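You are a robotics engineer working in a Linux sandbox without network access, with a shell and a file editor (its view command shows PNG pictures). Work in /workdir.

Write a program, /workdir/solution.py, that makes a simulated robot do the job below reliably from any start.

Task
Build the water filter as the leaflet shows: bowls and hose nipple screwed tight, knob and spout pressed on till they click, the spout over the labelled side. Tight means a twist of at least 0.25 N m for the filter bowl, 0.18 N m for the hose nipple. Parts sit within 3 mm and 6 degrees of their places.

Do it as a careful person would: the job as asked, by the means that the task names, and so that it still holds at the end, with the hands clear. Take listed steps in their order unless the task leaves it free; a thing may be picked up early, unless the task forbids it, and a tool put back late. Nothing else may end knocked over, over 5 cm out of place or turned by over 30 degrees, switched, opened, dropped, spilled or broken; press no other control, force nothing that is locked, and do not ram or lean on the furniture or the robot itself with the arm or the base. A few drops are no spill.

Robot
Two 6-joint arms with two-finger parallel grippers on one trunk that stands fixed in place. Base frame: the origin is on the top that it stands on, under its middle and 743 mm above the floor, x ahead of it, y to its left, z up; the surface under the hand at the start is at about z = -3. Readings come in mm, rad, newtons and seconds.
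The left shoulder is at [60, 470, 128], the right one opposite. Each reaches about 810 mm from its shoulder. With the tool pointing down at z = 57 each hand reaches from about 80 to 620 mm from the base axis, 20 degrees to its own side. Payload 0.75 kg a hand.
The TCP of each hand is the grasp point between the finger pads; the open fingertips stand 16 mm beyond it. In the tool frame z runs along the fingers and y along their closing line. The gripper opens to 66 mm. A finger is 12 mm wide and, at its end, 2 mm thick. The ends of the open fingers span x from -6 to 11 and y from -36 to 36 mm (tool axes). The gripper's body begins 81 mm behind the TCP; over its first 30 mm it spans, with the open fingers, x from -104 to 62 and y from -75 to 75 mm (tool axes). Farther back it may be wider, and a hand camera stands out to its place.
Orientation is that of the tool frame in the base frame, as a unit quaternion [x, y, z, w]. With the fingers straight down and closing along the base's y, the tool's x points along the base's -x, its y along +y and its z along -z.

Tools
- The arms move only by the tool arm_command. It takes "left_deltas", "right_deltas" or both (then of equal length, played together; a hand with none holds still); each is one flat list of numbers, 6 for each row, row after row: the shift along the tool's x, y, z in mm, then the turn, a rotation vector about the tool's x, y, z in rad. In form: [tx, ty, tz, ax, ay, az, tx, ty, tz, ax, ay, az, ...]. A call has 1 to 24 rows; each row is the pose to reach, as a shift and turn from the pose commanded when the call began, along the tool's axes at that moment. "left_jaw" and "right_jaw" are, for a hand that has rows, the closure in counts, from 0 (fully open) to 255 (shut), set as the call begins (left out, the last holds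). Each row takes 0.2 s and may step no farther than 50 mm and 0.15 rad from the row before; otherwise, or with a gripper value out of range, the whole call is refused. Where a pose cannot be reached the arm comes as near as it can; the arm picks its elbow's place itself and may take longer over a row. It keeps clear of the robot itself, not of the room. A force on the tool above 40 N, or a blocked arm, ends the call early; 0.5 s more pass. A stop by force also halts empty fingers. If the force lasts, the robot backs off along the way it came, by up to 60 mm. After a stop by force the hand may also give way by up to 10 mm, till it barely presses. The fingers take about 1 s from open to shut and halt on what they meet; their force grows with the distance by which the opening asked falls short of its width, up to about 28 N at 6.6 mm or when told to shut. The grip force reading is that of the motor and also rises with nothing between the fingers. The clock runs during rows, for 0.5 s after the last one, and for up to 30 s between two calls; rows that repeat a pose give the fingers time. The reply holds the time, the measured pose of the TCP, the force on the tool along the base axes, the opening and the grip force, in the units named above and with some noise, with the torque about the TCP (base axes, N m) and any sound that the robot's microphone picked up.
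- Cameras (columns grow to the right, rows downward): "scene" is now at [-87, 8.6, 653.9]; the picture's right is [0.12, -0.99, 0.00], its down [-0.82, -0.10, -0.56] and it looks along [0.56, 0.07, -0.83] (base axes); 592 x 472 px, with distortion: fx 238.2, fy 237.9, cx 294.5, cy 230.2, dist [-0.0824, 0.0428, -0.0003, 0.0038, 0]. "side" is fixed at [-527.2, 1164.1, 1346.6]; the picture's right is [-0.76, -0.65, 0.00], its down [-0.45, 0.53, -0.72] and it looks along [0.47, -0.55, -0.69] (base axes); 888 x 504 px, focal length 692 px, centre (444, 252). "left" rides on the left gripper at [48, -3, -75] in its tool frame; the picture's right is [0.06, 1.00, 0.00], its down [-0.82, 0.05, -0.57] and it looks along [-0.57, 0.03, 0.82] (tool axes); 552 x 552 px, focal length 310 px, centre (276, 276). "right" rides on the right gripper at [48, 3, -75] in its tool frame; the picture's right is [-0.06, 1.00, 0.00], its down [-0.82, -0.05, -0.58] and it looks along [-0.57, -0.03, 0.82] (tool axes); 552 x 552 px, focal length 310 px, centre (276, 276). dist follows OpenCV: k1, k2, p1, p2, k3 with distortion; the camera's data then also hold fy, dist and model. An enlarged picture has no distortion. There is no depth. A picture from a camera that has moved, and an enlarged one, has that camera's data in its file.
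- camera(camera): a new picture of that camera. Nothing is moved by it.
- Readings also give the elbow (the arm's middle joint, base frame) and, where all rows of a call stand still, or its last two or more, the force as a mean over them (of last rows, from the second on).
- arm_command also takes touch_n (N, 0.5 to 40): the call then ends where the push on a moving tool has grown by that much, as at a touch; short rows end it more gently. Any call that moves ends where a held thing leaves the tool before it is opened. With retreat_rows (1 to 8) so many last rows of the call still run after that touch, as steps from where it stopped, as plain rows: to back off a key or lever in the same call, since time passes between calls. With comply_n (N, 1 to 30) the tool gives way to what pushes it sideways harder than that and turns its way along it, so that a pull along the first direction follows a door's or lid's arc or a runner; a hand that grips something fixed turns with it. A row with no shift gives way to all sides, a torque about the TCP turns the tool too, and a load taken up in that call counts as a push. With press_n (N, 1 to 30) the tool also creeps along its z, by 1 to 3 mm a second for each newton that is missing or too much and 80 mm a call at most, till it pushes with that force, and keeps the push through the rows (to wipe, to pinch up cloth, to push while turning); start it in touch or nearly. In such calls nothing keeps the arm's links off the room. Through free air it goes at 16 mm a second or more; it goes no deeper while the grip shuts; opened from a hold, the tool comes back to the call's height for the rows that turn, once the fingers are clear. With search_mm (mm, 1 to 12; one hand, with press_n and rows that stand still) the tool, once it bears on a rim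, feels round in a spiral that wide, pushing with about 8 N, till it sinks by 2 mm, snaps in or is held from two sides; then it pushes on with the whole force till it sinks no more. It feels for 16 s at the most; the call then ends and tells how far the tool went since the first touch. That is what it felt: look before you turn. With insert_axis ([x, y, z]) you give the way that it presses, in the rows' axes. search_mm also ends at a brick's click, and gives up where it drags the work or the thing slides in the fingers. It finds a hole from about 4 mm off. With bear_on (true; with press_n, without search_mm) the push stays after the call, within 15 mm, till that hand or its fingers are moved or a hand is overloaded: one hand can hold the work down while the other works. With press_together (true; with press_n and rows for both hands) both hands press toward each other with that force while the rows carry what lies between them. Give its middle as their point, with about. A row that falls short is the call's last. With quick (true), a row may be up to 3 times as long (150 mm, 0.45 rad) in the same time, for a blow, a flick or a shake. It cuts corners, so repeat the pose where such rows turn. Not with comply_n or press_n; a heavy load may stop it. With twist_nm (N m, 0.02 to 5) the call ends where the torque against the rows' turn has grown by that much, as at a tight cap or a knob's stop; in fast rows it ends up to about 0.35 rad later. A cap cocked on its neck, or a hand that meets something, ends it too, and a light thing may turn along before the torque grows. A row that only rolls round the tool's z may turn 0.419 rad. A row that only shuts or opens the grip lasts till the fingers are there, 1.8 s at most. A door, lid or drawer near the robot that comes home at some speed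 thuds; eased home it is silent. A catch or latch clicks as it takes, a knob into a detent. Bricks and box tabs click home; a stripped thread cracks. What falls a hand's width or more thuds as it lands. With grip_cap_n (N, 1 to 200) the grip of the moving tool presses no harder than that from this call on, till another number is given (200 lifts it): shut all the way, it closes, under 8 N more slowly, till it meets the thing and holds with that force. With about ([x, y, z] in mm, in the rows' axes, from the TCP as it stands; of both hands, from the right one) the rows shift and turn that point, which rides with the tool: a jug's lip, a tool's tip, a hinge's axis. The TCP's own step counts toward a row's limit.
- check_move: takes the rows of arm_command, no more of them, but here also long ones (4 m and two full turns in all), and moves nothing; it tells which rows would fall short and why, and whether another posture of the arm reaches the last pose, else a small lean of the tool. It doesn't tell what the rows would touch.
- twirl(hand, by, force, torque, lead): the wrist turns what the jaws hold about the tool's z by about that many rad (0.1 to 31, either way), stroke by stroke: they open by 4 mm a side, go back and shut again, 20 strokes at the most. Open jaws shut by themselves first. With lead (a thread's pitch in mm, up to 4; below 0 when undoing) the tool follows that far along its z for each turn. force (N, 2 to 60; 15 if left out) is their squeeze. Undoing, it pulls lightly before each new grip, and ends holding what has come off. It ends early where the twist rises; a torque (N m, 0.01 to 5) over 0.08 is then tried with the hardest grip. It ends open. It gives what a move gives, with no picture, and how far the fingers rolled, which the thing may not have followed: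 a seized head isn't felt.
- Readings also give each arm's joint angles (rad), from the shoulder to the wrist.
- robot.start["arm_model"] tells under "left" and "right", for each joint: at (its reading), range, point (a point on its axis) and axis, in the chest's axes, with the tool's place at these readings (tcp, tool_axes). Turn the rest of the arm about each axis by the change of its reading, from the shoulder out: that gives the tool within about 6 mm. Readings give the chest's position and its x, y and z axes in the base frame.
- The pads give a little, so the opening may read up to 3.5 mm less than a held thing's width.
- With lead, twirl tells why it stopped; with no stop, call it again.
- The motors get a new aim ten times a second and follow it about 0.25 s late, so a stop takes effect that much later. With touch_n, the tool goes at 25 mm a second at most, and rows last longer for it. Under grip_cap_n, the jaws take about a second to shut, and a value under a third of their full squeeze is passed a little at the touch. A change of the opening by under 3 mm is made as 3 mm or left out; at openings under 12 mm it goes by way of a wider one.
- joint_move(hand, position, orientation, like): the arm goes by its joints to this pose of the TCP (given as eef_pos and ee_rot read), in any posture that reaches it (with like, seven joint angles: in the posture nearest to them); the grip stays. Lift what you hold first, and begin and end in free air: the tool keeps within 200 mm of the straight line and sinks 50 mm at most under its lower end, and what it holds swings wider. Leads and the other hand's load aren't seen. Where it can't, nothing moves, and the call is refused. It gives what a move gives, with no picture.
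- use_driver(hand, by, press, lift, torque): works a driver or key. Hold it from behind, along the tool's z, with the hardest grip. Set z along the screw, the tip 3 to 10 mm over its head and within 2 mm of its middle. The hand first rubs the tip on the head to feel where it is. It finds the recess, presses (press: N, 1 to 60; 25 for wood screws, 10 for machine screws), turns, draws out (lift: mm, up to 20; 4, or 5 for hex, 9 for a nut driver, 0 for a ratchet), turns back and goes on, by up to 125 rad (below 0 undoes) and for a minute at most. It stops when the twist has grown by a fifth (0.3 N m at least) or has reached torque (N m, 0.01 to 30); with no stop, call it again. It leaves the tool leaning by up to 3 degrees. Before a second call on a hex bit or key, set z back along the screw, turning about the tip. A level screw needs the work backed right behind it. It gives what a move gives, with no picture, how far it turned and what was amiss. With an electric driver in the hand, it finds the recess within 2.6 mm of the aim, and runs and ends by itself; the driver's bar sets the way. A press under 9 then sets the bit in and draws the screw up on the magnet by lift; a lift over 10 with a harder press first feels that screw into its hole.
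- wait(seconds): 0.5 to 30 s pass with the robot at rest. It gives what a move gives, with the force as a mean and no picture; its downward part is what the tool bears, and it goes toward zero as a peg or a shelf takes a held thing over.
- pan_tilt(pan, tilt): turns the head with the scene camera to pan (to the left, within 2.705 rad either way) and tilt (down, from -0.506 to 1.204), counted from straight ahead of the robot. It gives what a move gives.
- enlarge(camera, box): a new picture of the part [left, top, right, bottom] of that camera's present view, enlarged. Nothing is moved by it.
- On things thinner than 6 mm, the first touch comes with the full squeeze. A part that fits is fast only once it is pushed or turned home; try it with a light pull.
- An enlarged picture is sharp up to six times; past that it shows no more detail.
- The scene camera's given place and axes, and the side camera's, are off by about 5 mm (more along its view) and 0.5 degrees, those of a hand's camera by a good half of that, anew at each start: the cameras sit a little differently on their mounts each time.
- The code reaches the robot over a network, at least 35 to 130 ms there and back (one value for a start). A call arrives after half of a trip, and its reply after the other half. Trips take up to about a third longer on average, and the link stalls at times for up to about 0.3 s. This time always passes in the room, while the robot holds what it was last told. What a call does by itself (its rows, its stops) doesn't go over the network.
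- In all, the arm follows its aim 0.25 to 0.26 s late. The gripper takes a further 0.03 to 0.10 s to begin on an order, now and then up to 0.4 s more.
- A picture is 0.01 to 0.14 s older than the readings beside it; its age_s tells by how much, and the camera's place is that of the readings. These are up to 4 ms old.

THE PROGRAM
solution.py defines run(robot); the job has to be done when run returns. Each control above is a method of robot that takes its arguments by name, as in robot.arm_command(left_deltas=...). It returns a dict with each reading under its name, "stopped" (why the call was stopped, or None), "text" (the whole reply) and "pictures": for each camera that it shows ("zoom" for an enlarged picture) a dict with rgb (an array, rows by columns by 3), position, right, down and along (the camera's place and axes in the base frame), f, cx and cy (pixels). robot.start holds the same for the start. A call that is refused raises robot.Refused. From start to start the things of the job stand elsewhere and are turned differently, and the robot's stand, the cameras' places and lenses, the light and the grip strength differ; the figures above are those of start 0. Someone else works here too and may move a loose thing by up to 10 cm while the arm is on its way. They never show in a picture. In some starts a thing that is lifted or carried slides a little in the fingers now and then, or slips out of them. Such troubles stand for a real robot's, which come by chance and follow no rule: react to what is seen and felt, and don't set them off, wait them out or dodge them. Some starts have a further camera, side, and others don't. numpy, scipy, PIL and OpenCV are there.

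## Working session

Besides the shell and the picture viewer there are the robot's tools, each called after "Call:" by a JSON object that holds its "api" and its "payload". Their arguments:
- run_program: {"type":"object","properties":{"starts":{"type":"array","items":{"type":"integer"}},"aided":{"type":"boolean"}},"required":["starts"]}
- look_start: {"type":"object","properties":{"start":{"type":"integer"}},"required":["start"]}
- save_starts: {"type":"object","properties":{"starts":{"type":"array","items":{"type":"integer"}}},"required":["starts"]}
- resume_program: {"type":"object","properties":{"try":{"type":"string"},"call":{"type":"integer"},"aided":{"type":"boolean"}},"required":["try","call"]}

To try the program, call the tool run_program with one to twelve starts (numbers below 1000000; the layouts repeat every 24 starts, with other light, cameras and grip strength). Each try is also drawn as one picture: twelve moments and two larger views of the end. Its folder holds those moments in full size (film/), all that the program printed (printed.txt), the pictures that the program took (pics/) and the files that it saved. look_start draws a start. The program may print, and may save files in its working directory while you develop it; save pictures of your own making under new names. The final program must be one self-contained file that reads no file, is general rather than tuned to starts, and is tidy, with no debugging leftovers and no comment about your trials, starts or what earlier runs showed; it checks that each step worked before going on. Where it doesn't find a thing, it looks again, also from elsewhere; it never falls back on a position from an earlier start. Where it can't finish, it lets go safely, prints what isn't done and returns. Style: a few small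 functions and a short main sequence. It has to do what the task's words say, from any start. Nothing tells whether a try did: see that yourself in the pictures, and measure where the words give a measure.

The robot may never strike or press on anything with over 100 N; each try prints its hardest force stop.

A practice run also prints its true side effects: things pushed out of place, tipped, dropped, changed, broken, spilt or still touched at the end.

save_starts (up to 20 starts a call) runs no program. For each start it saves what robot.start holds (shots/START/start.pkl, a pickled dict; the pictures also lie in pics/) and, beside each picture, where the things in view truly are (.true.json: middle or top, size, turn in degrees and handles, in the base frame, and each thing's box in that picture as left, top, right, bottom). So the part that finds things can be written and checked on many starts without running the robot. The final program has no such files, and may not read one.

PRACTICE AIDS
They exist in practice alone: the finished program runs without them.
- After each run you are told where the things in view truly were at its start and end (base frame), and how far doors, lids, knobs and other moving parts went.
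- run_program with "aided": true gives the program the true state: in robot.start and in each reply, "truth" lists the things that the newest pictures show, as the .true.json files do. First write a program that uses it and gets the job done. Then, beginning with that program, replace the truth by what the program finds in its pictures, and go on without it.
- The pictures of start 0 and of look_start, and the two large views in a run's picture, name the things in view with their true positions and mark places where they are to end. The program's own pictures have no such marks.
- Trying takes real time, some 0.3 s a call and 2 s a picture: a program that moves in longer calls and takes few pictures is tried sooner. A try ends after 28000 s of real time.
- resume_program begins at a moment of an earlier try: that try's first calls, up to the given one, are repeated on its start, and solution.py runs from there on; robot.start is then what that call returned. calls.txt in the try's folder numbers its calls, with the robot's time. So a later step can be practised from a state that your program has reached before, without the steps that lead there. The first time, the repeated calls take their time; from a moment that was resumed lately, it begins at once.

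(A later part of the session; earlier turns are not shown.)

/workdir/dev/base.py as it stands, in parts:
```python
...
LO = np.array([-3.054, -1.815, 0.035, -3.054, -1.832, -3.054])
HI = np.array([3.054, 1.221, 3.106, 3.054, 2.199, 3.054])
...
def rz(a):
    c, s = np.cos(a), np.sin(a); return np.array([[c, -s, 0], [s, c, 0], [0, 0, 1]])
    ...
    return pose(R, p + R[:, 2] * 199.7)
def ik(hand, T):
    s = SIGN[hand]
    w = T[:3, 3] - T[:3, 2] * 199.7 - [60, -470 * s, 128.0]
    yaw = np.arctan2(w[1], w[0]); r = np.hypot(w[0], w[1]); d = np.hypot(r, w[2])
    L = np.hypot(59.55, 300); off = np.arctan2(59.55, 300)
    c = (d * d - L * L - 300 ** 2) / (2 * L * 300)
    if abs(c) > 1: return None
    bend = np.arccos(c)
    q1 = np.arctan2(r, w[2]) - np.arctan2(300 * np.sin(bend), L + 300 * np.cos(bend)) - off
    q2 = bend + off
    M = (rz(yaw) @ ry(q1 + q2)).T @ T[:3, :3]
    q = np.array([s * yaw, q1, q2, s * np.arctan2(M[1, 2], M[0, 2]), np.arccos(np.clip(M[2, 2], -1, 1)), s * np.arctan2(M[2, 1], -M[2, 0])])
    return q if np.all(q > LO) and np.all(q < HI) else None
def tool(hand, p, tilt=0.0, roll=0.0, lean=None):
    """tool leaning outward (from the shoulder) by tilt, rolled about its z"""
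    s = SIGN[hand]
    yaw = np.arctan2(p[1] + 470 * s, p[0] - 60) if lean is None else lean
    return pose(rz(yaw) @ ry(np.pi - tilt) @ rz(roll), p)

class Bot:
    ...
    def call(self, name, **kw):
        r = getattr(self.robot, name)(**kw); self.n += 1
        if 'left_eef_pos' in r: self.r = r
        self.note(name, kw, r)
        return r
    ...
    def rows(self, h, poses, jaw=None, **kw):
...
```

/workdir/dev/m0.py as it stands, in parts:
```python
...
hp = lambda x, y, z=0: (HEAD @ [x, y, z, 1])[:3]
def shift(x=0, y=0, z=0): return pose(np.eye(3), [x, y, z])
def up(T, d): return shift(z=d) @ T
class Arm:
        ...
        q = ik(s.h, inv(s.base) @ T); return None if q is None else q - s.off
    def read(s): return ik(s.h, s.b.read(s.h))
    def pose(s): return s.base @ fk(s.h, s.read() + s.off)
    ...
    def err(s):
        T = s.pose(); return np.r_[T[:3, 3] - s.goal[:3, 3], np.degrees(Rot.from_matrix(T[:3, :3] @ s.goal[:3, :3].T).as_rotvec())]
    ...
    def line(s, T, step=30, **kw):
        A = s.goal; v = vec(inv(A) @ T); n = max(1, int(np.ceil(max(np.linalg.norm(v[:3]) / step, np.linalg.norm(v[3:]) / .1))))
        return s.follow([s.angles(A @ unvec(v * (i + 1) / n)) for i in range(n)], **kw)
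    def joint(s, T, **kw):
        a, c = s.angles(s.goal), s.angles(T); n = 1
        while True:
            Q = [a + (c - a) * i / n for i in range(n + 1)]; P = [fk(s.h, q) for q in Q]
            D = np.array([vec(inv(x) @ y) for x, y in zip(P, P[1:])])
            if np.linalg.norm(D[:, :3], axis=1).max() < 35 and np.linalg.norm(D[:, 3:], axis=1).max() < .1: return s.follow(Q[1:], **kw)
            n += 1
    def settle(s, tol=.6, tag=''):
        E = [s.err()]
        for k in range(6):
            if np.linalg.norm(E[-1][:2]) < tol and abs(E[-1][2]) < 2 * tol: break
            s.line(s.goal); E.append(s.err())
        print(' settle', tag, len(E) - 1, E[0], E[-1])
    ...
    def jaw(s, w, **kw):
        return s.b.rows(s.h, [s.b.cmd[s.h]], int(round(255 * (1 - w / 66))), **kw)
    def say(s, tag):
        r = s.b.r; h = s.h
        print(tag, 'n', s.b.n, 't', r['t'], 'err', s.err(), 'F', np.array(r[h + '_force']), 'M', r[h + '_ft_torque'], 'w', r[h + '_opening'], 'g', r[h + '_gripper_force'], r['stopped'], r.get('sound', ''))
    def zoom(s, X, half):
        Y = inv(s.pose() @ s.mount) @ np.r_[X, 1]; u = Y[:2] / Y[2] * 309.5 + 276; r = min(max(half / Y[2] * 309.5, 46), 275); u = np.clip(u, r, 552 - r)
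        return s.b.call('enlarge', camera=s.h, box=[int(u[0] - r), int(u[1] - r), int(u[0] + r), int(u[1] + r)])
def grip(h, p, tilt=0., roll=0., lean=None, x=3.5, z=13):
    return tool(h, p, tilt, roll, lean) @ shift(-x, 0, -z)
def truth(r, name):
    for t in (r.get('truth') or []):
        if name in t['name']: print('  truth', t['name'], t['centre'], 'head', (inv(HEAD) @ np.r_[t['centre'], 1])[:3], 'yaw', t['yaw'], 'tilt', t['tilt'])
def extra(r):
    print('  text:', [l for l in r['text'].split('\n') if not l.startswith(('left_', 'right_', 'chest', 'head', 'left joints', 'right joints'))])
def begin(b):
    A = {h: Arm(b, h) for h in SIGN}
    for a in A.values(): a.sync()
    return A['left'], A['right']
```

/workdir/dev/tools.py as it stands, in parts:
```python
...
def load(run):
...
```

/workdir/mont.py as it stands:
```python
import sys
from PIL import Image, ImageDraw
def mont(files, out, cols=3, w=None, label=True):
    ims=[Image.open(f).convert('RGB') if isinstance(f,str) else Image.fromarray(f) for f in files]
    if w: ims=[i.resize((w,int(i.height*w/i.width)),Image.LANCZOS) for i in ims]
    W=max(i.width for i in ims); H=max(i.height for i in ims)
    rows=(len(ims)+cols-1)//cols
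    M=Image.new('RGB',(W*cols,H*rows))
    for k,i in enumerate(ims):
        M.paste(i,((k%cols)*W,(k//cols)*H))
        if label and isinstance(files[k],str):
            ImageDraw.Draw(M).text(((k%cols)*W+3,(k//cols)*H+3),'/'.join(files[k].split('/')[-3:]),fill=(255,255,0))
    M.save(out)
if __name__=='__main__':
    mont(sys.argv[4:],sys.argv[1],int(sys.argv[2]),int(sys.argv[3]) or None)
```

```bash
cd /workdir; head -22 runs/007_start0/printed.txt | cut -c1-330; python3 mont.py tmp/a.png 5 310 $(ls runs/007_start0/pics/*zoom.png | head -10)
```

```text
 settle pre 0 [ 0.24  0.06  0.17  0.07 -0.13 -0.17] [ 0.24  0.06  0.17  0.07 -0.13 -0.17]
 settle at 1 [ 0.44 -1.03 -0.57 -0.    0.13 -0.21] [-0.31  0.25 -0.88 -0.02 -0.13  0.03]
shut n 11 t 11.5 err [-0.84  0.42 -0.16  0.07  0.    0.16] F [ 3.  -1.5  0.5] M [-0.01, -0.11, -0.11] w 8.0 g 27.9 None 
  text: ['t: 11.5']
lift n 12 t 13.1 err [-0.64  0.73 -0.3   0.02 -0.07 -0.05] F [ 0.5 -0.1 -4.3] M [-0.04, -0.09, 0.06] w 8.0 g 28.0 None 
  truth inlet sieve [419.0, 311.0, 142.0] head [106.75 214.7  105.7 ] yaw -74.0 tilt 0
 settle pre 3 [-1.09 -0.57  0.77  0.34  0.14 -0.24] [-0.31 -0.23 -0.23  0.07  0.21 -0.06]
  truth inlet sieve [311.0, 287.0, 78.0] head [  0.53 183.74  41.7 ] yaw -103.0 tilt 0
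STOPPED 20 stopped in row 2 (left hand): the force on the tool changed by as much as was asked; the commanded pose now lies on the row's line, as far along as the tool got
down n 20 t 19.5 err [-1.4   1.75 22.71  0.46  0.35  0.14] F [-1.5  1.6 -2.8] M [-0.06, -0.1, 0.01] w 8.0 g 28.2 stopped in row 2 (left hand): the force on the tool changed by as much as was asked; the commanded pose now lies on the row's line, as far along as the tool got 
  text: ['t: 19.5', "stopped in row 2 (left hand): the force on the tool changed by as much as was asked; the commanded pose now lies on the row's line, as far along as the tool got"]
  truth inlet sieve [310.0, 288.0, 75.0] head [ -0.53 184.67  38.7 ] yaw -103.0 tilt 0
open n 22 t 20.5 err [-3.31  1.61 22.11  0.41  1.1  -0.03] F [-2.5  0.6 -5. ] M [-0.06, -0.09, 0.08] w 25.0 g 0.1 None 
up40 n 23 t 21.5 err [-2.29  0.23 19.91  0.57  1.37 -0.07] F [-0.5 -1.1 -4.7] M [-0.03, -0.13, 0.08] w 25.0 g 0.2 None 
sync n 24 t 22.4 err [ 2.5  -1.92  4.42 -0.3  -0.51 -0.16] F [0.  0.2 3.4] M [0.1, 0.08, -0.03] w 25.0 g 0.0 None 
  truth inlet sieve [306.0, 291.0, 64.0] head [ -4.72 187.41  27.7 ] yaw -110.0 tilt 47
 settle pre 5 [ 0.59  1.37  0.56 -0.04  0.03  0.11] [ 0.39  0.28  0.17 -0.16  0.03 -0.23]
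 settle at 1 [-1.26  0.75 -0.93  0.02 -0.08  0.19] [-0.27 -0.39  0.08  0.14  0.03 -0.04]
shut n 36 t 33.8 err [-0.27 -0.68  0.28  0.15  0.03  0.07] F [-4.9  1.3 -0.2] M [-0.04, -0.09, 0.04] w 30.0 g 27.7 None 
lift n 37 t 35.4 err [ 2.67  1.32  0.8  -0.12 -0.2   0.07] F [ 0.4 -0.6 -4.7] M [-0.03, -0.1, 0.05] w 30.0 g 27.5 None 
  truth hose nipple [347.0, 464.0, 151.0] head [ 24.97 362.7  114.7 ] yaw -108.0 tilt 0
 settle pre 3 [ 1.68  0.45  0.42  0.18 -0.05 -0.  ] [-0.42 -0.27  0.64 -0.11  0.17 -0.01]
```

View /workdir/tmp/a.png

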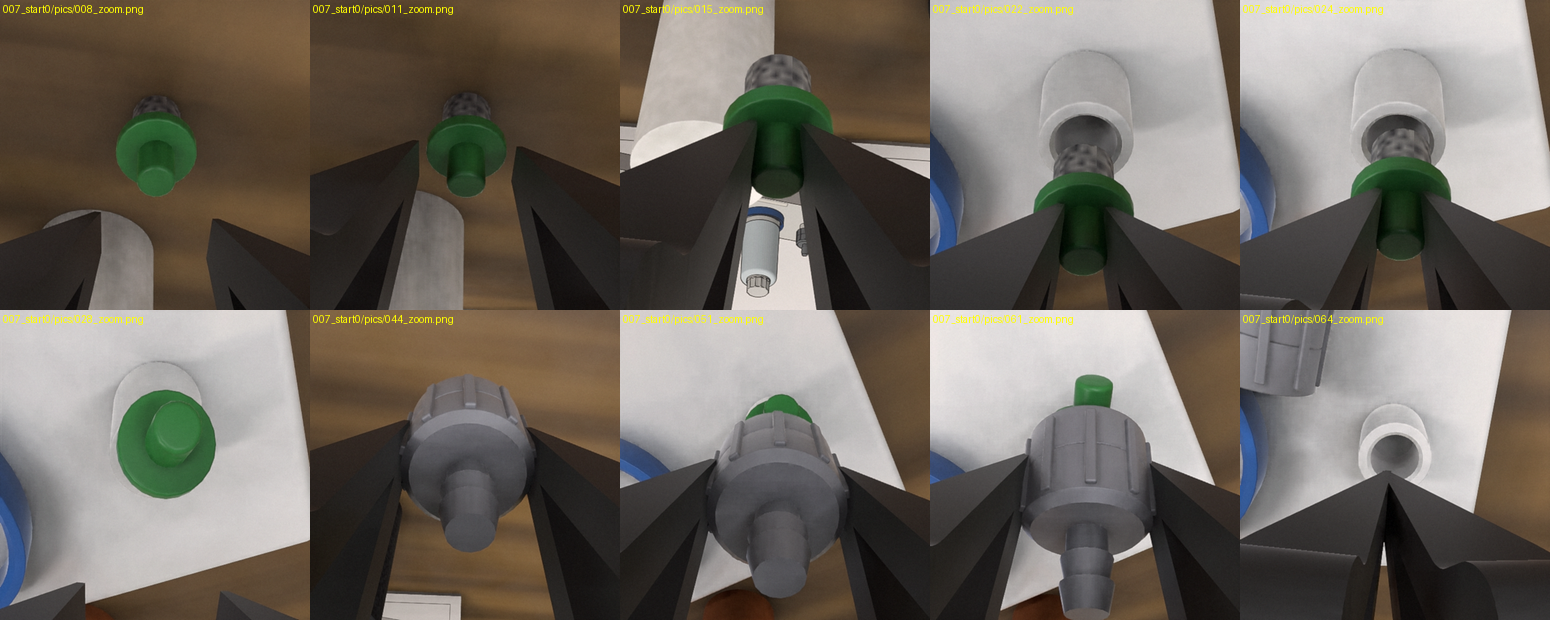

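```bash
cd /workdir
cat > dev/e5.py <<'E'
def descend(a, P, hs):
    for z in hs:
        a.line(up(P, z), step=4, learn=False); a.say('z %.1f' % z)
def main(b):
    L, R = begin(b)
    R.line(up(R.goal, 100)); R.joint(tool('right', [250, -560, 300]))
    G = grip('left', [418, 310, TABLE + 23.5], .35, 0, 0.)
    L.joint(up(G, 130) , jaw=160); L.line(up(G, 25)); L.settle(tag='pre')
    L.line(G, step=10); L.settle(tag='at')
    r = L.jaw(0); L.say('shut')
    L.line(up(G, 130))
    P = grip('left', hp(-.3, 184.1, 19.9 - 14.8 + 23.5), .35, 0, -.5)
    L.joint(up(P, 80)); L.line(up(P, 22)); L.settle(tag='pre'); 
    descend(L, P, [17, 12, 8, 4, 0, -3, -6])
    r = L.zoom(hp(-.3, 184.1, 25), 35); truth(r, 'sieve')
    L.line(P, learn=False)
    L.jaw(25); L.say('open')
    L.line(up(P, 40))
    r = L.zoom(hp(-.3, 184.1, 25), 35); truth(r, 'sieve')
    G = grip('left', [345, 463, TABLE + 14], x=1)
    L.line(up(L.goal, 50)); L.joint(up(G, 100), jaw=60); L.line(up(G, 45)); L.settle(tag='pre'); L.line(G, step=10); L.settle(tag='at')
    r = L.jaw(0); L.say('shut')
    L.line(up(G, 130))
    P = grip('left', hp(-.3, 184.1, 14), x=1)
    L.joint(up(P, 70)); L.line(up(P, 40)); L.settle(tag='pre')
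    descend(L, P, [35, 30, 25, 20, 16, 12, 8, 4])
    r = L.zoom(hp(-.3, 184.1, 25), 45); truth(r, 'nipple')
    for k in range(3):
        r = b.call('twirl', hand='left', by=12, force=25, torque=.25, lead=2); L.say('twirl'); extra(r)
        r = L.zoom(hp(-.3, 184.1, 25), 45); truth(r, 'nipple')
    b.rows('left', [up(b.cmd['left'], 30), up(b.cmd['left'], 60)]); L.goal = up(L.goal, 60); L.say('up')
    r = L.zoom(hp(-.3, 184.1, 25), 45)
E
cat dev/base.py dev/m0.py dev/e5.py > solution.py
```

```text
(no output)
```

Call:
{"api": "run_program", "payload": {"starts": [0], "aided": true}}

```text
start 0: the program crashed; ended at 122 s after 60 calls; force stops 0; side effects: none; picture: runs/008_start0/film.png
truly, at the start (base frame, mm): rubber seal middle [242.0, 575.0, 16.0], turned -91.0 degrees; sediment cartridge middle [477.0, 290.0, 50.0], turned -60.0 degrees; end plug middle [95.0, -93.0, 11.0], turned -56.0 degrees; rubber seal middle [241.0, 495.0, 16.0], turned -91.0 degrees; carbon cartridge middle [475.0, 401.0, 50.0], turned -105.0 degrees; end plug middle [423.0, -52.0, 11.0], turned -90.0 degrees; rubber seal middle [239.0, 414.0, 16.0], turned -91.0 degrees; clay cartridge middle [412.0, 197.0, 50.0], turned -95.0 degrees; end plug middle [290.0, -177.0, 11.0], turned -107.0 degrees; inlet sieve middle [418.0, 310.0, 12.0], turned -73.0 degrees; filter bowl middle [416.0, 57.0, 72.0], turned -60.0 degrees; filter bowl middle [510.0, -7.0, 72.0], turned -99.0 degrees; filter bowl middle [425.0, -155.0, 72.0], turned -55.0 degrees; hose nipple middle [345.0, 463.0, 21.0], turned -108.0 degrees; filter tap knob middle [119.0, -180.0, 9.0], turned -65.0 degrees; filter spout middle [307.0, -303.0, 107.0], turned -87.0 degrees
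truly, at the end (base frame, mm): rubber seal middle [242.0, 575.0, 16.0], turned -91.0 degrees; sediment cartridge middle [477.0, 290.0, 50.0], turned -60.0 degrees; end plug middle [95.0, -93.0, 11.0], turned -56.0 degrees; rubber seal middle [241.0, 495.0, 16.0], turned -91.0 degrees; carbon cartridge middle [475.0, 401.0, 50.0], turned -105.0 degrees; end plug middle [423.0, -52.0, 11.0], turned -90.0 degrees; rubber seal middle [239.0, 414.0, 16.0], turned -91.0 degrees; clay cartridge middle [412.0, 197.0, 50.0], turned -95.0 degrees; end plug middle [290.0, -177.0, 11.0], turned -107.0 degrees; inlet sieve middle [311.0, 287.0, 56.0], turned -100.0 degrees; filter bowl middle [416.0, 57.0, 72.0], turned -60.0 degrees; filter bowl middle [510.0, -7.0, 72.0], turned -99.0 degrees; filter bowl middle [425.0, -155.0, 72.0], turned -55.0 degrees; hose nipple middle [311.0, 287.0, 76.0], turned 91.0 degrees; filter tap knob middle [119.0, -180.0, 9.0], turned -65.0 degrees; filter spout middle [307.0, -303.0, 107.0], turned -87.0 degrees
41 t 41.3 err [ 0.94 -0.57 -1.17  0.02 -0.31 -0.03] F [0.2 0.6 1.5] M [-0.06, -0.01, -0.12] w 30.0 g 27.4 None 
 settle pre 6 [-0.01 -1.02  0.53  0.12  0.09 -0.  ] [-1.34  1.63 -0.5   0.33  0.38 -0.  ]
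z 35.0 n 51 t 51.5 err [ 2.22 -0.88  0.36 -0.13 -0.31  0.02] F [-0.3 -0.4  3.2] M [0.05, 0.09, 0.02] w 30.0 g 28.1 None 
z 30.0 n 52 t 52.4 err [ 1.14 -0.02 -0.65 -0.27 -0.39  0.05] F [ 0.5 -0.6  2.8] M [0.05, 0.09, -0.01] w 30.0 g 28.8 None 
z 25.0 n 53 t 53.4 err [ 1.47 -0.45 -1.07 -0.29 -0.51 -0.03] F [ 1.  -0.3  3.2] M [0.02, 0.08, -0.02] w 30.0 g 28.3 None 
z 20.0 n 54 t 54.4 err [ 1.49 -0.42 -0.95 -0.36 -0.37 -0.01] F [-0.5 -0.6  2.9] M [0.06, 0.14, 0.0] w 30.0 g 28.3 None 
z 16.0 n 55 t 55.3 err [ 1.6  -1.28  0.27 -0.32 -0.26 -0.  ] F [-0.4 -1.1  6.1] M [0.16, 0.15, -0.03] w 30.0 g 28.0 None 
z 12.0 n 56 t 56.3 err [ 1.61 -1.27  4.15 -0.35 -0.37 -0.  ] F [-2.7  0.1 18.2] M [0.27, 0.48, 0.05] w 30.0 g 28.2 None 
z 8.0 n 57 t 57.1 err [ 1.61 -1.29  7.85 -0.46 -0.33 -0.  ] F [-5.4  3.2 25.1] M [0.32, 0.54, 0.1] w 30.0 g 28.0 None 
z 4.0 n 58 t 57.9 err [ 2.13 -1.54  9.88 -0.71 -0.74  0.01] F [-6.8  5.6 26.3] M [0.33, 0.51, -0.07] w 30.5 g 28.2 None 
  truth hose nipple [311.0, 287.0, 77.0] head [  0.53 183.74  40.7 ] yaw -143.0 tilt 0
Traceback (most recent call last):
  File "solution.py", line 98, in run
    try: main(b)
         ~~~~^^^
  File "solution.py", line 207, in main
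    r = b.call('twirl', hand='left', by=12, force=25, torque=.25, lead=2); L.say('twirl'); extra(r)
                                                                           ~~~~~^^^^^^^^^
  File "solution.py", line 164, in say
    print(tag, 'n', s.b.n, 't', r['t'], 'err', s.err(), 'F', np.array(r[h + '_force']), 'M', r[h + '_ft_torque'], 'w', r[h + '_opening'], 'g', r[h + '_gripper_force'], r['stopped'], r.get('sound', ''))
                                               ~~~~~^^
  File "solution.py", line 131, in err
    T = s.pose(); return np.r_[T[:3, 3] - s.goal[:3, 3], np.degrees(Rot.from_matrix(T[:3, :3] @ s.goal[:3, :3].T).as_rotvec())]
  File "solution.py", line 128, in pose
    def pose(s): return s.base @ fk(s.h, s.read() + s.off)
                                         ~~~~~~~~~^~~~~~~
TypeError: unsupported operand type(s) for +: 'NoneType' and 'float'
```

```bash
cd /workdir; d=$(ls -d runs/* | tail -1); cat $d/printed.txt | cut -c1-230; python3 mont.py tmp/a.png 4 380 $(ls $d/pics/*zoom.png | head -10)
```

```text
 settle pre 4 [-0.84 -1.01  0.48  0.1  -0.13 -0.29] [-0.1   0.53 -0.39  0.16  0.12 -0.04]
 settle at 1 [ 1.44  0.31  1.62  0.14 -0.13  0.4 ] [ 0.12 -0.54 -0.52 -0.21 -0.35 -0.24]
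shut n 13 t 14.5 err [-0.82 -0.51 -0.2  -0.21 -0.11 -0.36] F [ 1.7 -0.4 -0.5] M [-0.04, -0.12, 0.06] w 8.0 g 27.9 None 
 settle pre 2 [-2.81 -1.52  0.69  0.22  0.39 -0.66] [-0.07 -0.14  0.8  -0.29 -0.16  0.03]
z 17.0 n 19 t 21.3 err [-0.11  0.6  -1.07 -0.13 -0.1   0.08] F [-0.8  0.5  2.4] M [0.0, -0.03, -0.05] w 8.0 g 27.9 None 
z 12.0 n 20 t 22.3 err [ 0.28  0.12 -1.79 -0.23 -0.23 -0.04] F [ 0.6 -0.5  3.8] M [0.07, 0.14, 0.02] w 8.0 g 28.0 None 
z 8.0 n 21 t 23.3 err [-0.08  0.39 -0.98 -0.2  -0.24 -0.14] F [-0.3 -0.9  3.6] M [0.1, 0.13, 0.02] w 8.0 g 27.7 None 
z 4.0 n 22 t 24.3 err [ 0.07  0.28 -1.37 -0.15 -0.26 -0.33] F [-0.1 -1.   3.4] M [0.11, 0.1, -0.02] w 8.0 g 28.0 None 
z 0.0 n 23 t 25.2 err [ 0.82  0.16  0.03 -0.2  -0.24  0.15] F [-3.5  1.3 12.8] M [0.26, 0.33, 0.05] w 8.0 g 27.6 None 
z -3.0 n 24 t 26.1 err [ 0.83  0.02  2.9  -0.44 -0.42 -0.24] F [-11.3   7.8  22.3] M [0.19, 0.32, 0.03] w 8.0 g 27.5 None 
z -6.0 n 25 t 26.9 err [ 0.87 -0.02  5.68 -0.34 -0.59 -0.34] F [-9.8  6.8 27.6] M [0.4, 0.51, 0.02] w 8.0 g 27.9 None 
  truth inlet sieve [312.0, 287.0, 56.0] head [  1.53 183.81  19.7 ] yaw -102.0 tilt 0
open n 28 t 28.9 err [ 1.4   0.44 -0.65 -0.04 -0.16 -0.05] F [0.  1.3 2.8] M [0.07, 0.1, -0.05] w 25.0 g 0.0 None 
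  truth inlet sieve [311.0, 286.0, 56.0] head [  0.59 182.74  19.7 ] yaw -100.0 tilt 0
 settle pre 5 [ 0.59  1.5   0.36 -0.05 -0.66  0.01] [ 0.18  0.31 -0.04 -0.02  0.03  0.23]
 settle at 1 [ 0.25  0.64  0.86  0.   -0.09 -0.04] [ 0.34  0.06 -0.8   0.02  0.15 -0.04]
shut n 41 t 41.3 err [ 0.94 -0.57 -1.17  0.02 -0.31 -0.03] F [0.2 0.6 1.5] M [-0.06, -0.01, -0.12] w 30.0 g 27.4 None 
 settle pre 6 [-0.01 -1.02  0.53  0.12  0.09 -0.  ] [-1.34  1.63 -0.5   0.33  0.38 -0.  ]
z 35.0 n 51 t 51.5 err [ 2.22 -0.88  0.36 -0.13 -0.31  0.02] F [-0.3 -0.4  3.2] M [0.05, 0.09, 0.02] w 30.0 g 28.1 None 
z 30.0 n 52 t 52.4 err [ 1.14 -0.02 -0.65 -0.27 -0.39  0.05] F [ 0.5 -0.6  2.8] M [0.05, 0.09, -0.01] w 30.0 g 28.8 None 
z 25.0 n 53 t 53.4 err [ 1.47 -0.45 -1.07 -0.29 -0.51 -0.03] F [ 1.  -0.3  3.2] M [0.02, 0.08, -0.02] w 30.0 g 28.3 None 
z 20.0 n 54 t 54.4 err [ 1.49 -0.42 -0.95 -0.36 -0.37 -0.01] F [-0.5 -0.6  2.9] M [0.06, 0.14, 0.0] w 30.0 g 28.3 None 
z 16.0 n 55 t 55.3 err [ 1.6  -1.28  0.27 -0.32 -0.26 -0.  ] F [-0.4 -1.1  6.1] M [0.16, 0.15, -0.03] w 30.0 g 28.0 None 
z 12.0 n 56 t 56.3 err [ 1.61 -1.27  4.15 -0.35 -0.37 -0.  ] F [-2.7  0.1 18.2] M [0.27, 0.48, 0.05] w 30.0 g 28.2 None 
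z 8.0 n 57 t 57.1 err [ 1.61 -1.29  7.85 -0.46 -0.33 -0.  ] F [-5.4  3.2 25.1] M [0.32, 0.54, 0.1] w 30.0 g 28.0 None 
z 4.0 n 58 t 57.9 err [ 2.13 -1.54  9.88 -0.71 -0.74  0.01] F [-6.8  5.6 26.3] M [0.33, 0.51, -0.07] w 30.5 g 28.2 None 
  truth hose nipple [311.0, 287.0, 77.0] head [  0.53 183.74  40.7 ] yaw -143.0 tilt 0
Traceback (most recent call last):
  File "solution.py", line 98, in run
    try: main(b)
         ~~~~^^^
  File "solution.py", line 207, in main
    r = b.call('twirl', hand='left', by=12, force=25, torque=.25, lead=2); L.say('twirl'); extra(r)
                                                                           ~~~~~^^^^^^^^^
  File "solution.py", line 164, in say
    print(tag, 'n', s.b.n, 't', r['t'], 'err', s.err(), 'F', np.array(r[h + '_force']), 'M', r[h + '_ft_torque'], 'w', r[h + '_opening'], 'g', r[h + '_gripper_force'], r['stopped'], r.get('sound', ''))
                                               ~~~~~^^
  File "solution.py", line 131, in err
    T = s.pose(); return np.r_[T[:3, 3] - s.goal[:3, 3], np.degrees(Rot.from_matrix(T[:3, :3] @ s.goal[:3, :3].T).as_rotvec())]
  File "solution.py", line 128, in pose
    def pose(s): return s.base @ fk(s.h, s.read() + s.off)
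                                         ~~~~~~~~~^~~~~~~
TypeError: unsupported operand type(s) for +: 'NoneType' and 'float'
```

View /workdir/tmp/a.png

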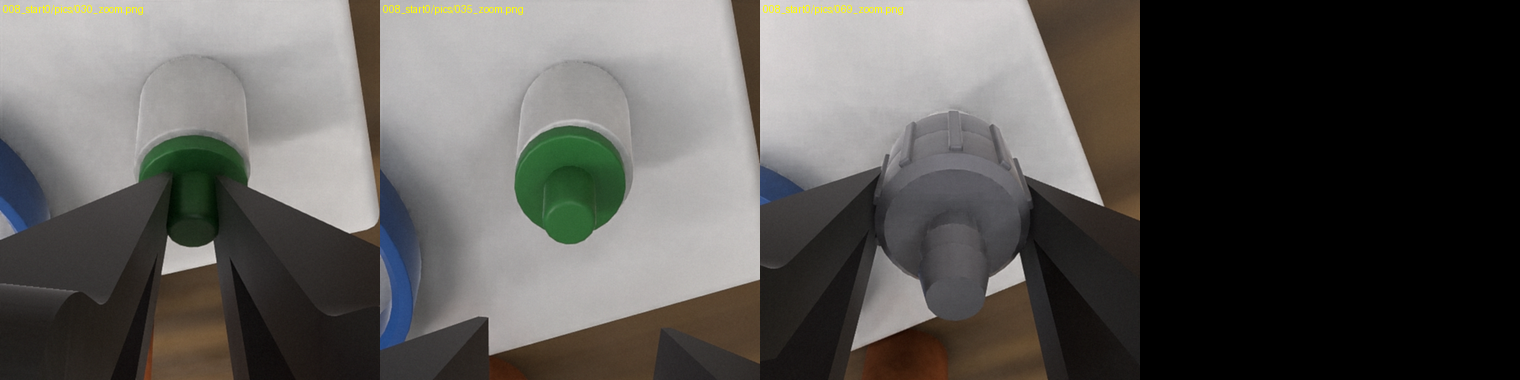

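```bash
cd /workdir/dev; python3 - <<'E'
import pickle
log=pickle.load(open('/workdir/runs/008_start0/log.pkl','rb'))
print(log[-1]['r']['text']); print(log[-1]['r'].keys()); print(log[-3]['r']['left_joint angles'])
E
tail -3 ../runs/008_start0/calls.txt | cut -c1-300
```

```text
t: 122.1
left_eef_pos: [313.3, 278.6, 66.1]
left_ee_rot: [0.953, -0.301, 0.029, -0.009]
left_force: [3.3, -0.2, 2.0]
left_mean force: [2.64, -0.69, 1.8]
left_ft_torque: [0.08, 0.11, 0.01]
left_opening: 66.0
left_gripper_force: 0.1
left_joint angles: [0.67, -0.01, 0.0, 2.157, -0.047, 0.949, -3.056]
left_elbow: [103.8, 434.9, 429.1]
right_eef_pos: [251.2, -559.5, 302.9]
right_ee_rot: [0.246, 0.969, 0.006, -0.001]
right_force: [4.4, -1.3, 4.4]
right_mean force: [4.24, -1.18, 4.55]
right_ft_torque: [0.05, 0.09, 0.02]
right_opening: 66.0
right_gripper_force: 0.2
right_joint angles: [-0.447, -0.454, 0.0, 1.758, 0.01, 1.84, 0.052]
right_elbow: [-10.0, -436.2, 424.0]
chest position: [-0.1, 0.1, 127.9]
chest axes: [[1.0, 0.0, 0.0], [0.0, 1.0, 0.0], [0.0, 0.0, 1.0]]
head pan, tilt: [0.117, 0.97]
fingers rolled: 2.251
strokes: 5
dict_keys(['stopped', 'text', 't', 'left_eef_pos', 'left_ee_rot', 'left_force', 'left_mean force', 'left_ft_torque', 'left_opening', 'left_gripper_force', 'left_joint angles', 'left_elbow', 'right_eef_pos', 'right_ee_rot', 'right_force', 'right_mean force', 'right_ft_torque', 'right_opening', 'right_gripper_force', 'right_joint angles', 'right_elbow', 'chest position', 'chest axes', 'head pan, tilt', 'fingers rolled', 'strokes', 'truth', 'pictures'])
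[0.654, -0.044, 0.0, 2.15, -0.019, 0.974, -0.014]
58 57.9 s arm_command
59 57.9 s enlarge
60 122.1 s twirl
```

```bash
cd /workdir; python3 - <<'E'
s=open('dev/base.py').read()
s=s.replace("def ik(hand, T):","def ik(hand, T, check=True):").replace("return q if np.all(q > LO) and np.all(q < HI) else None","return q if not check or np.all(q > LO) and np.all(q < HI) else None")
open('dev/base.py','w').write(s)
s=open('dev/m0.py').read()
s=s.replace("return ik(s.h, s.b.read(s.h))","return ik(s.h, s.b.read(s.h), False)")
open('dev/m0.py','w').write(s)
E
cat > dev/e5.py <<'E'
def descend(a, P, hs):
    for z in hs:
        a.line(up(P, z), step=4, learn=False)
    a.say('z %.1f' % z)
def about(c, a): return shift(*c) @ pose(rz(a), [0, 0, 0]) @ shift(*-np.array(c))
def main(b):
    L, R = begin(b)
    R.line(up(R.goal, 100)); R.joint(tool('right', [250, -560, 300]))
    G = grip('left', [418, 310, TABLE + 23.5], .35, 0, 0.)
    L.joint(up(G, 130) , jaw=160); L.line(up(G, 25)); L.settle(tag='pre')
    L.line(G, step=10); L.settle(tag='at')
    r = L.jaw(0)
    L.line(up(G, 130))
    P = grip('left', hp(-.3, 184.1, 19.9 - 14.8 + 23.5), .35, 0, -.5)
    L.joint(up(P, 80)); L.line(up(P, 22)); L.settle(tag='pre'); 
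    descend(L, P, [17, 0])
    L.jaw(25)
    L.line(up(P, 40))
    G = grip('left', [345, 463, TABLE + 14], x=2)
    L.line(up(L.goal, 50)); L.joint(up(G, 100), jaw=60); L.line(up(G, 45)); L.settle(tag='pre'); L.line(G, step=10); L.settle(tag='at')
    r = L.jaw(0)
    L.line(up(G, 130))
    c = hp(-.3, 184.1, 14); P = grip('left', c, 0, -2.8, x=2)
    L.joint(up(P, 70)); L.line(up(P, 40)); L.settle(tag='pre')
    descend(L, P, [30, 14.5])
    z = 14.5
    for stroke in range(4):
        for k in range(1, 19):
            T = about(c, -.3 * k) @ up(P, z)
            L.line(T, learn=False); e = L.err(); r = b.r
            print(stroke, k, 'z %.1f' % (z + e[2]), 'e', e, 'F', r['left_force'], 'M', r['left_ft_torque'], r['left_opening'], r['text'].split('\n')[1][:60] if r['stopped'] else '', [k for k in r if 'sound' in k or 'hear' in k])
            z += .5 * (e[2] - 1.5)
            if abs(e[5]) > 5: break
        r = L.zoom(hp(-.3, 184.1, 25), 45); truth(r, 'nipple'); extra(b.r)
        if abs(e[5]) > 5: break
        L.jaw(45); L.joint(up(P, z + 1.5)); L.settle(); L.jaw(0); L.line(up(P, z), learn=False)
    L.jaw(50); L.line(up(L.goal, 60))
    r = L.zoom(hp(-.3, 184.1, 25), 45); truth(r, 'nipple')
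E
cat dev/base.py dev/m0.py dev/e5.py > solution.py
```

```text
(no output)
```

Call:
{"api": "run_program", "payload": {"starts": [0], "aided": true}}

```text
start 0: the program ran to its end; ended at 205 s after 145 calls; force stops 0; side effects: none; picture: runs/009_start0/film.png
truly, at the start (base frame, mm): rubber seal middle [242.0, 575.0, 16.0], turned -91.0 degrees; sediment cartridge middle [477.0, 290.0, 50.0], turned -60.0 degrees; end plug middle [95.0, -93.0, 11.0], turned -56.0 degrees; rubber seal middle [241.0, 495.0, 16.0], turned -91.0 degrees; carbon cartridge middle [475.0, 401.0, 50.0], turned -105.0 degrees; end plug middle [423.0, -52.0, 11.0], turned -90.0 degrees; rubber seal middle [239.0, 414.0, 16.0], turned -91.0 degrees; clay cartridge middle [412.0, 197.0, 50.0], turned -95.0 degrees; end plug middle [290.0, -177.0, 11.0], turned -107.0 degrees; inlet sieve middle [418.0, 310.0, 12.0], turned -73.0 degrees; filter bowl middle [416.0, 57.0, 72.0], turned -60.0 degrees; filter bowl middle [510.0, -7.0, 72.0], turned -99.0 degrees; filter bowl middle [425.0, -155.0, 72.0], turned -55.0 degrees; hose nipple middle [345.0, 463.0, 21.0], turned -108.0 degrees; filter tap knob middle [119.0, -180.0, 9.0], turned -65.0 degrees; filter spout middle [307.0, -303.0, 107.0], turned -87.0 degrees
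truly, at the end (base frame, mm): rubber seal middle [242.0, 575.0, 16.0], turned -91.0 degrees; sediment cartridge middle [477.0, 290.0, 50.0], turned -60.0 degrees; end plug middle [95.0, -93.0, 11.0], turned -56.0 degrees; rubber seal middle [241.0, 495.0, 16.0], turned -91.0 degrees; carbon cartridge middle [475.0, 401.0, 50.0], turned -105.0 degrees; end plug middle [423.0, -52.0, 11.0], turned -90.0 degrees; rubber seal middle [239.0, 414.0, 16.0], turned -91.0 degrees; clay cartridge middle [412.0, 197.0, 50.0], turned -95.0 degrees; end plug middle [290.0, -177.0, 11.0], turned -107.0 degrees; inlet sieve middle [311.0, 287.0, 56.0], turned -104.0 degrees; filter bowl middle [416.0, 57.0, 72.0], turned -60.0 degrees; filter bowl middle [510.0, -7.0, 72.0], turned -99.0 degrees; filter bowl middle [425.0, -155.0, 72.0], turned -55.0 degrees; hose nipple middle [311.0, 287.0, 71.0], turned 41.0 degrees; filter tap knob middle [119.0, -180.0, 9.0], turned -65.0 degrees; filter spout middle [307.0, -303.0, 107.0], turned -87.0 degrees
  []
2 17 z 13.6 e [ 0.58 -0.38  1.13  0.04 -0.06  0.1 ] F [-0.4, 1.2, 5.3] M [-0.37, -0.13, 0.14] 29.5  []
2 18 z 13.5 e [ 0.4  -0.39  1.23  0.1   0.05  0.07] F [-0.1, -0.6, 3.3] M [-0.31, -0.09, 0.16] 29.5  []
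  truth hose nipple [311.0, 287.0, 72.0] head [  0.53 183.74  35.7 ] yaw 174.0 tilt 0
  text: ['t: 146.4']
 settle  0 [ 0.32 -0.03 -0.13  0.02  0.02 -0.09] [ 0.32 -0.03 -0.13  0.02  0.02 -0.09]
3 1 z 12.8 e [-0.02  1.13  0.64  0.1  -0.2   0.31] F [2.0, -0.3, 0.3] M [0.01, 0.35, 0.15] 30.8  []
3 2 z 12.7 e [ 0.08  1.19  0.97 -0.1  -0.16  0.02] F [-0.3, 0.2, 0.7] M [0.19, 0.17, 0.13] 30.8  []
3 3 z 12.4 e [ 0.48  1.3   0.93  0.03 -0.19  0.01] F [-4.0, 1.8, 0.2] M [0.15, 0.16, 0.1] 30.8  []
3 4 z 12.3 e [ 1.05  0.97  1.11  0.08 -0.21  0.22] F [-4.0, 4.3, 6.8] M [-0.18, -0.11, 0.13] 30.8  []
3 5 z 12.1 e [ 1.42  0.48  1.1   0.07 -0.2   0.43] F [-4.6, 3.4, 9.5] M [0.02, 0.09, 0.11] 30.8  []
3 6 z 12.3 e [ 1.53  0.21  1.49  0.01 -0.24 -0.08] F [1.9, -2.0, 1.4] M [0.39, 0.11, 0.09] 30.8  []
3 7 z 12.1 e [ 1.41  0.11  1.27 -0.17 -0.34  0.3 ] F [-0.6, -0.1, 0.5] M [0.31, 0.02, 0.28] 30.8  []
3 8 z 12.1 e [ 0.76 -0.33  1.42 -0.36 -0.09  0.82] F [1.5, -4.9, 0.0] M [0.07, 0.09, 0.32] 31.0  []
3 9 z 12.0 e [ 1.   -0.63  1.33 -0.35 -0.26  1.35] F [2.8, -4.6, 1.4] M [0.08, 0.09, 0.57] 30.2  []
3 10 z 11.9 e [ 0.57 -0.56  1.35 -0.27 -0.05  1.08] F [2.3, -1.2, 0.3] M [-0.14, 0.01, 0.44] 31.0  []
3 11 z 11.9 e [ 0.68 -0.49  1.42 -0.12 -0.09  0.66] F [1.8, -3.6, 1.4] M [0.14, 0.05, 0.52] 30.2  []
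3 12 z 11.8 e [ 0.25 -0.24  1.39 -0.19  0.08  1.07] F [1.3, -2.3, 0.1] M [-0.15, 0.0, 0.47] 31.0  []
3 13 z 11.3 e [ 0.16 -0.92  0.95 -0.15  0.13  1.06] F [-0.1, -1.9, 1.7] M [-0.08, -0.01, 0.48] 30.5  []
3 14 z 10.8 e [ 0.32  0.01  0.71 -0.1   0.01  0.62] F [6.3, -5.4, -0.3] M [0.02, 0.15, 0.41] 31.0  []
3 15 z 10.4 e [ 0.72  0.18  0.67 -0.19 -0.22  0.74] F [4.9, -4.1, 4.9] M [0.08, 0.14, 0.42] 30.8  []
3 16 z 10.1 e [ 0.58 -0.21  0.84 -0.06  0.09  0.69] F [5.1, -5.4, 3.2] M [0.12, 0.04, 0.45] 30.8  []
3 17 z 10.0 e [ 0.4  -0.34  1.02 -0.16 -0.2   0.35] F [6.4, -6.5, -0.3] M [0.15, 0.08, 0.35] 31.0  []
3 18 z 9.9 e [ 0.83 -0.17  1.17 -0.23 -0.17  1.58] F [0.2, -3.7, 0.0] M [0.08, 0.11, 0.51] 30.5  []
  truth hose nipple [311.0, 287.0, 71.0] head [  0.53 183.74  34.7 ] yaw 41.0 tilt 0
  text: ['t: 184.8']
 settle  3 [-1.37  0.42 -0.69  0.15  0.21  0.03] [-0.17  0.52  0.09  0.19  0.06 -0.07]
  truth hose nipple [311.0, 287.0, 71.0] head [  0.53 183.74  34.7 ] yaw 41.0 tilt 0
```

```bash
cd /workdir; d=$(ls -d runs/* | tail -1); cat $d/printed.txt | cut -c1-170 | head -50
```

```text
 settle pre 1 [-0.48 -0.73  0.32  0.29  0.11 -0.02] [ 0.07  0.02 -0.73  0.1  -0.25 -0.28]
 settle at 2 [ 0.74 -0.85  1.79 -0.14 -0.11 -0.13] [ 0.04  0.39  0.03 -0.09  0.01  0.36]
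 settle pre 2 [ 1.15  0.67 -0.09  0.59  0.31 -0.22] [-0.4  -0.04  0.05 -0.1   0.16  0.17]
z 0.0 n 18 t 21.2 err [ 0.08  0.48  0.72  0.13 -0.45  0.23] F [0.7 0.1 6.8] M [0.08, 0.14, -0.04] w 8.0 g 27.5 None 
 settle pre 5 [-1.46  0.2  -1.11  0.36  0.38  0.47] [-0.42 -0.25  0.95 -0.03 -0.08 -0.  ]
 settle at 0 [-0.47  0.1   0.31  0.15  0.26  0.3 ] [-0.47  0.1   0.31  0.15  0.26  0.3 ]
 settle pre 1 [-1.88 -0.68  1.   -0.12 -0.15 -0.2 ] [ 0.1  -0.51  0.95  0.13  0.1  -0.05]
z 14.5 n 36 t 44.7 err [ 0.6  -0.46  2.54  0.02  0.02  0.15] F [-0.4 -0.2 14.9] M [0.17, 0.41, 0.12] w 30.0 g 27.6 None 
0 1 z 17.0 e [ 0.56 -0.03  2.52 -0.01 -0.12 -0.13] F [-1.4, -1.4, 4.1] M [0.12, 0.09, 0.08] 30.0  []
0 2 z 16.8 e [ 0.56  0.04  1.81 -0.19 -0.07  0.  ] F [-1.9, 0.1, 1.3] M [0.11, 0.36, 0.15] 30.0  []
0 3 z 16.8 e [ 0.48 -0.15  1.64 -0.13 -0.16  0.15] F [-4.7, 3.0, -1.1] M [-0.05, 0.24, 0.11] 30.0  []
0 4 z 16.7 e [ 0.45 -0.16  1.45 -0.13 -0.31 -0.16] F [0.3, -0.4, 0.2] M [0.19, 0.33, 0.12] 30.0  []
0 5 z 16.4 e [ 0.71 -0.26  1.18 -0.17 -0.27 -0.06] F [-4.6, 3.2, -0.8] M [0.03, 0.06, 0.1] 30.0  []
0 6 z 16.5 e [ 0.61 -0.13  1.46 -0.   -0.13  0.26] F [0.5, -0.7, -0.6] M [0.06, 0.01, 0.13] 30.0  []
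0 7 z 16.4 e [ 0.59 -0.05  1.36 -0.18 -0.22  0.28] F [-2.2, 1.6, 0.4] M [0.15, 0.18, 0.13] 30.0  []
0 8 z 16.2 e [ 0.65 -0.25  1.22 -0.27 -0.22  0.22] F [-1.2, -0.2, -1.5] M [0.16, 0.03, 0.14] 30.0  []
0 9 z 16.2 e [ 0.48 -0.26  1.35 -0.27 -0.28  0.17] F [-1.5, -0.9, -0.3] M [0.04, 0.07, 0.12] 30.0  []
0 10 z 16.1 e [ 0.56 -0.3   1.36 -0.18 -0.09  0.55] F [1.2, -0.8, 1.0] M [-0.27, 0.14, 0.17] 30.0  []
0 11 z 15.8 e [ 0.55 -0.3   1.16 -0.28  0.15  0.38] F [-0.4, -1.5, 0.1] M [-0.24, 0.16, 0.08] 30.0  []
0 12 z 15.7 e [ 0.63 -0.2   1.22 -0.21  0.09  0.65] F [0.7, -2.1, 1.7] M [-0.24, 0.23, 0.16] 30.0  []
0 13 z 15.8 e [ 0.33 -0.56  1.47 -0.02  0.12  0.31] F [0.4, -1.7, 4.5] M [-0.06, 0.0, 0.11] 30.0  []
0 14 z 15.8 e [ 0.61 -0.45  1.46 -0.21 -0.03  0.29] F [4.0, -5.4, 4.4] M [0.22, 0.43, 0.09] 30.0  []
0 15 z 15.4 e [ 0.4  -0.26  1.06 -0.1  -0.16  0.25] F [3.6, -3.5, 8.2] M [0.14, 0.39, 0.19] 30.0  []
0 16 z 15.3 e [ 0.47 -0.24  1.19 -0.13 -0.15  0.2 ] F [2.8, -3.1, 6.5] M [-0.03, 0.12, 0.16] 30.0  []
0 17 z 15.5 e [ 0.47 -0.21  1.57  0.03 -0.05 -0.14] F [-3.3, 1.6, 3.7] M [-0.27, -0.15, 0.14] 30.0  []
0 18 z 15.1 e [ 0.49 -0.22  1.15  0.09  0.05  0.06] F [-0.1, -2.7, 7.9] M [0.22, 0.19, 0.14] 30.0  []
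  truth hose nipple [311.0, 287.0, 75.0] head [  0.53 183.74  38.7 ] yaw 68.0 tilt 0
  text: ['t: 66.8']
 settle  1 [-0.3   0.86 -1.34  0.24  0.17  0.17] [ 0.41 -0.05 -0.18  0.03  0.02  0.16]
1 1 z 15.7 e [ 0.38 -0.3   1.88 -0.07 -0.22 -0.03] F [-0.2, -0.4, 2.5] M [-0.13, 0.38, 0.17] 31.0  []
1 2 z 15.6 e [ 0.58 -0.21  1.59 -0.19 -0.24 -0.47] F [0.9, -3.3, -0.1] M [0.15, 0.3, 0.14] 31.0  []
1 3 z 15.5 e [ 0.39 -0.24  1.43 -0.33 -0.29 -0.42] F [-2.0, 0.6, -0.3] M [0.1, 0.28, 0.15] 31.0  []
1 4 z 15.4 e [ 0.35 -0.28  1.36 -0.4  -0.31 -0.31] F [-2.2, 0.2, 0.6] M [0.1, 0.32, 0.13] 31.0  []
1 5 z 15.1 e [ 0.42 -0.34  1.14 -0.17 -0.27 -0.16] F [-0.5, 0.1, -0.4] M [-0.06, -0.02, 0.14] 31.0  []
1 6 z 14.9 e [ 0.52 -0.33  1.16 -0.03 -0.01  0.02] F [-6.2, 4.6, 0.1] M [-0.27, -0.27, 0.06] 31.0  []
1 7 z 15.2 e [ 0.5  -0.22  1.6  -0.07 -0.21 -0.17] F [0.3, 0.2, 2.0] M [-0.16, 0.09, 0.12] 31.0  []
1 8 z 15.1 e [ 0.45 -0.13  1.46 -0.14 -0.12  0.34] F [-1.1, 0.9, 0.9] M [-0.07, 0.22, 0.19] 31.0  []
1 9 z 15.1 e [ 0.38 -0.04  1.47 -0.12 -0.21  0.51] F [0.6, -0.9, 0.8] M [-0.19, 0.28, 0.19] 31.0  []
1 10 z 15.1 e [ 0.37 -0.06  1.48 -0.12 -0.24  0.31] F [3.2, -2.8, 3.0] M [-0.15, 0.36, 0.17] 31.0  []
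1 11 z 14.8 e [ 0.47 -0.22  1.19 -0.19 -0.18  0.23] F [1.7, 0.5, 1.3] M [-0.17, 0.07, 0.11] 31.0  []
1 12 z 14.7 e [ 0.54 -0.13  1.25 -0.1  -0.15  0.41] F [-0.5, 0.6, 5.1] M [-0.17, 0.17, 0.17] 31.0  []
1 13 z 14.5 e [ 0.54 -0.24  1.18 -0.13 -0.11 -0.25] F [4.2, -5.7, 5.1] M [0.1, 0.24, 0.12] 31.0  []
1 14 z 14.4 e [ 0.71 -0.21  1.25 -0.06 -0.07 -0.37] F [3.8, -3.5, 5.3] M [0.03, 0.09, 0.1] 31.0  []
1 15 z 14.3 e [ 0.69 -0.29  1.3  -0.11  0.1  -0.37] F [1.3, -3.1, 6.0] M [-0.22, -0.08, 0.17] 31.0  []
1 16 z 14.3 e [ 0.68 -0.31  1.35 -0.11 -0.26 -0.26] F [5.1, -4.6, 4.6] M [0.25, 0.3, 0.18] 31.0  []
1 17 z 14.2 e [ 0.68 -0.19  1.34 -0.07 -0.18 -0.25] F [-0.2, 0.1, -0.9] M [-0.2, -0.17, 0.11] 31.0  []
1 18 z 13.9 e [ 0.61 -0.17  1.13  0.08 -0.18 -0.27] F [-1.6, 0.6, 0.0] M [-0.23, -0.19, 0.11] 31.0  []
  truth hose nipple [311.0, 287.0, 74.0] head [  0.53 183.74  37.7 ] yaw 120.0 tilt 0
  text: ['t: 106.3']
 settle  2 [-0.2   0.74 -0.71  0.12  0.22 -0.35] [ 0.12 -0.23  0.63 -0.03 -0.08  0.01]
```

```bash
cd /workdir
python3 - <<'E'
import pickle
log=pickle.load(open('/workdir/runs/009_start0/log.pkl','rb'))
print(set(k for e in log for k in e['r']))
E
python3 mont.py tmp/a.png 8 200 $(ls runs/004_start0/pics/*zoom.png runs/003_start0/pics/*zoom.png| head -64)
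```

```text
{'left_opening', 'left_force', 'right_mean force', 'arm_model', 'chest axes', '1.96 times; it has an f, cx and cy of its own', '2.01 times; it has an f, cx and cy of its own', 'left_ee_rot', 'left_mean force', 'right_joint angles', 'right_force', '2.02 times; it has an f, cx and cy of its own', 'left_joint angles', "left joints allow a turn about the tool's z of", 'right_eef_pos', "right joints allow a turn about the tool's z of", 'left_elbow', 'stopped', 'right_gripper_force', '2.87 times; it has an f, cx and cy of its own', 'head pan, tilt', 'text', 'right_elbow', 'left_gripper_force', 'chest position', 'left_eef_pos', 'right_ee_rot', 't', 'right_ft_torque', 'right_opening', '2.04 times; it has an f, cx and cy of its own', 'truth', 'left_ft_torque', 'pictures'}
```

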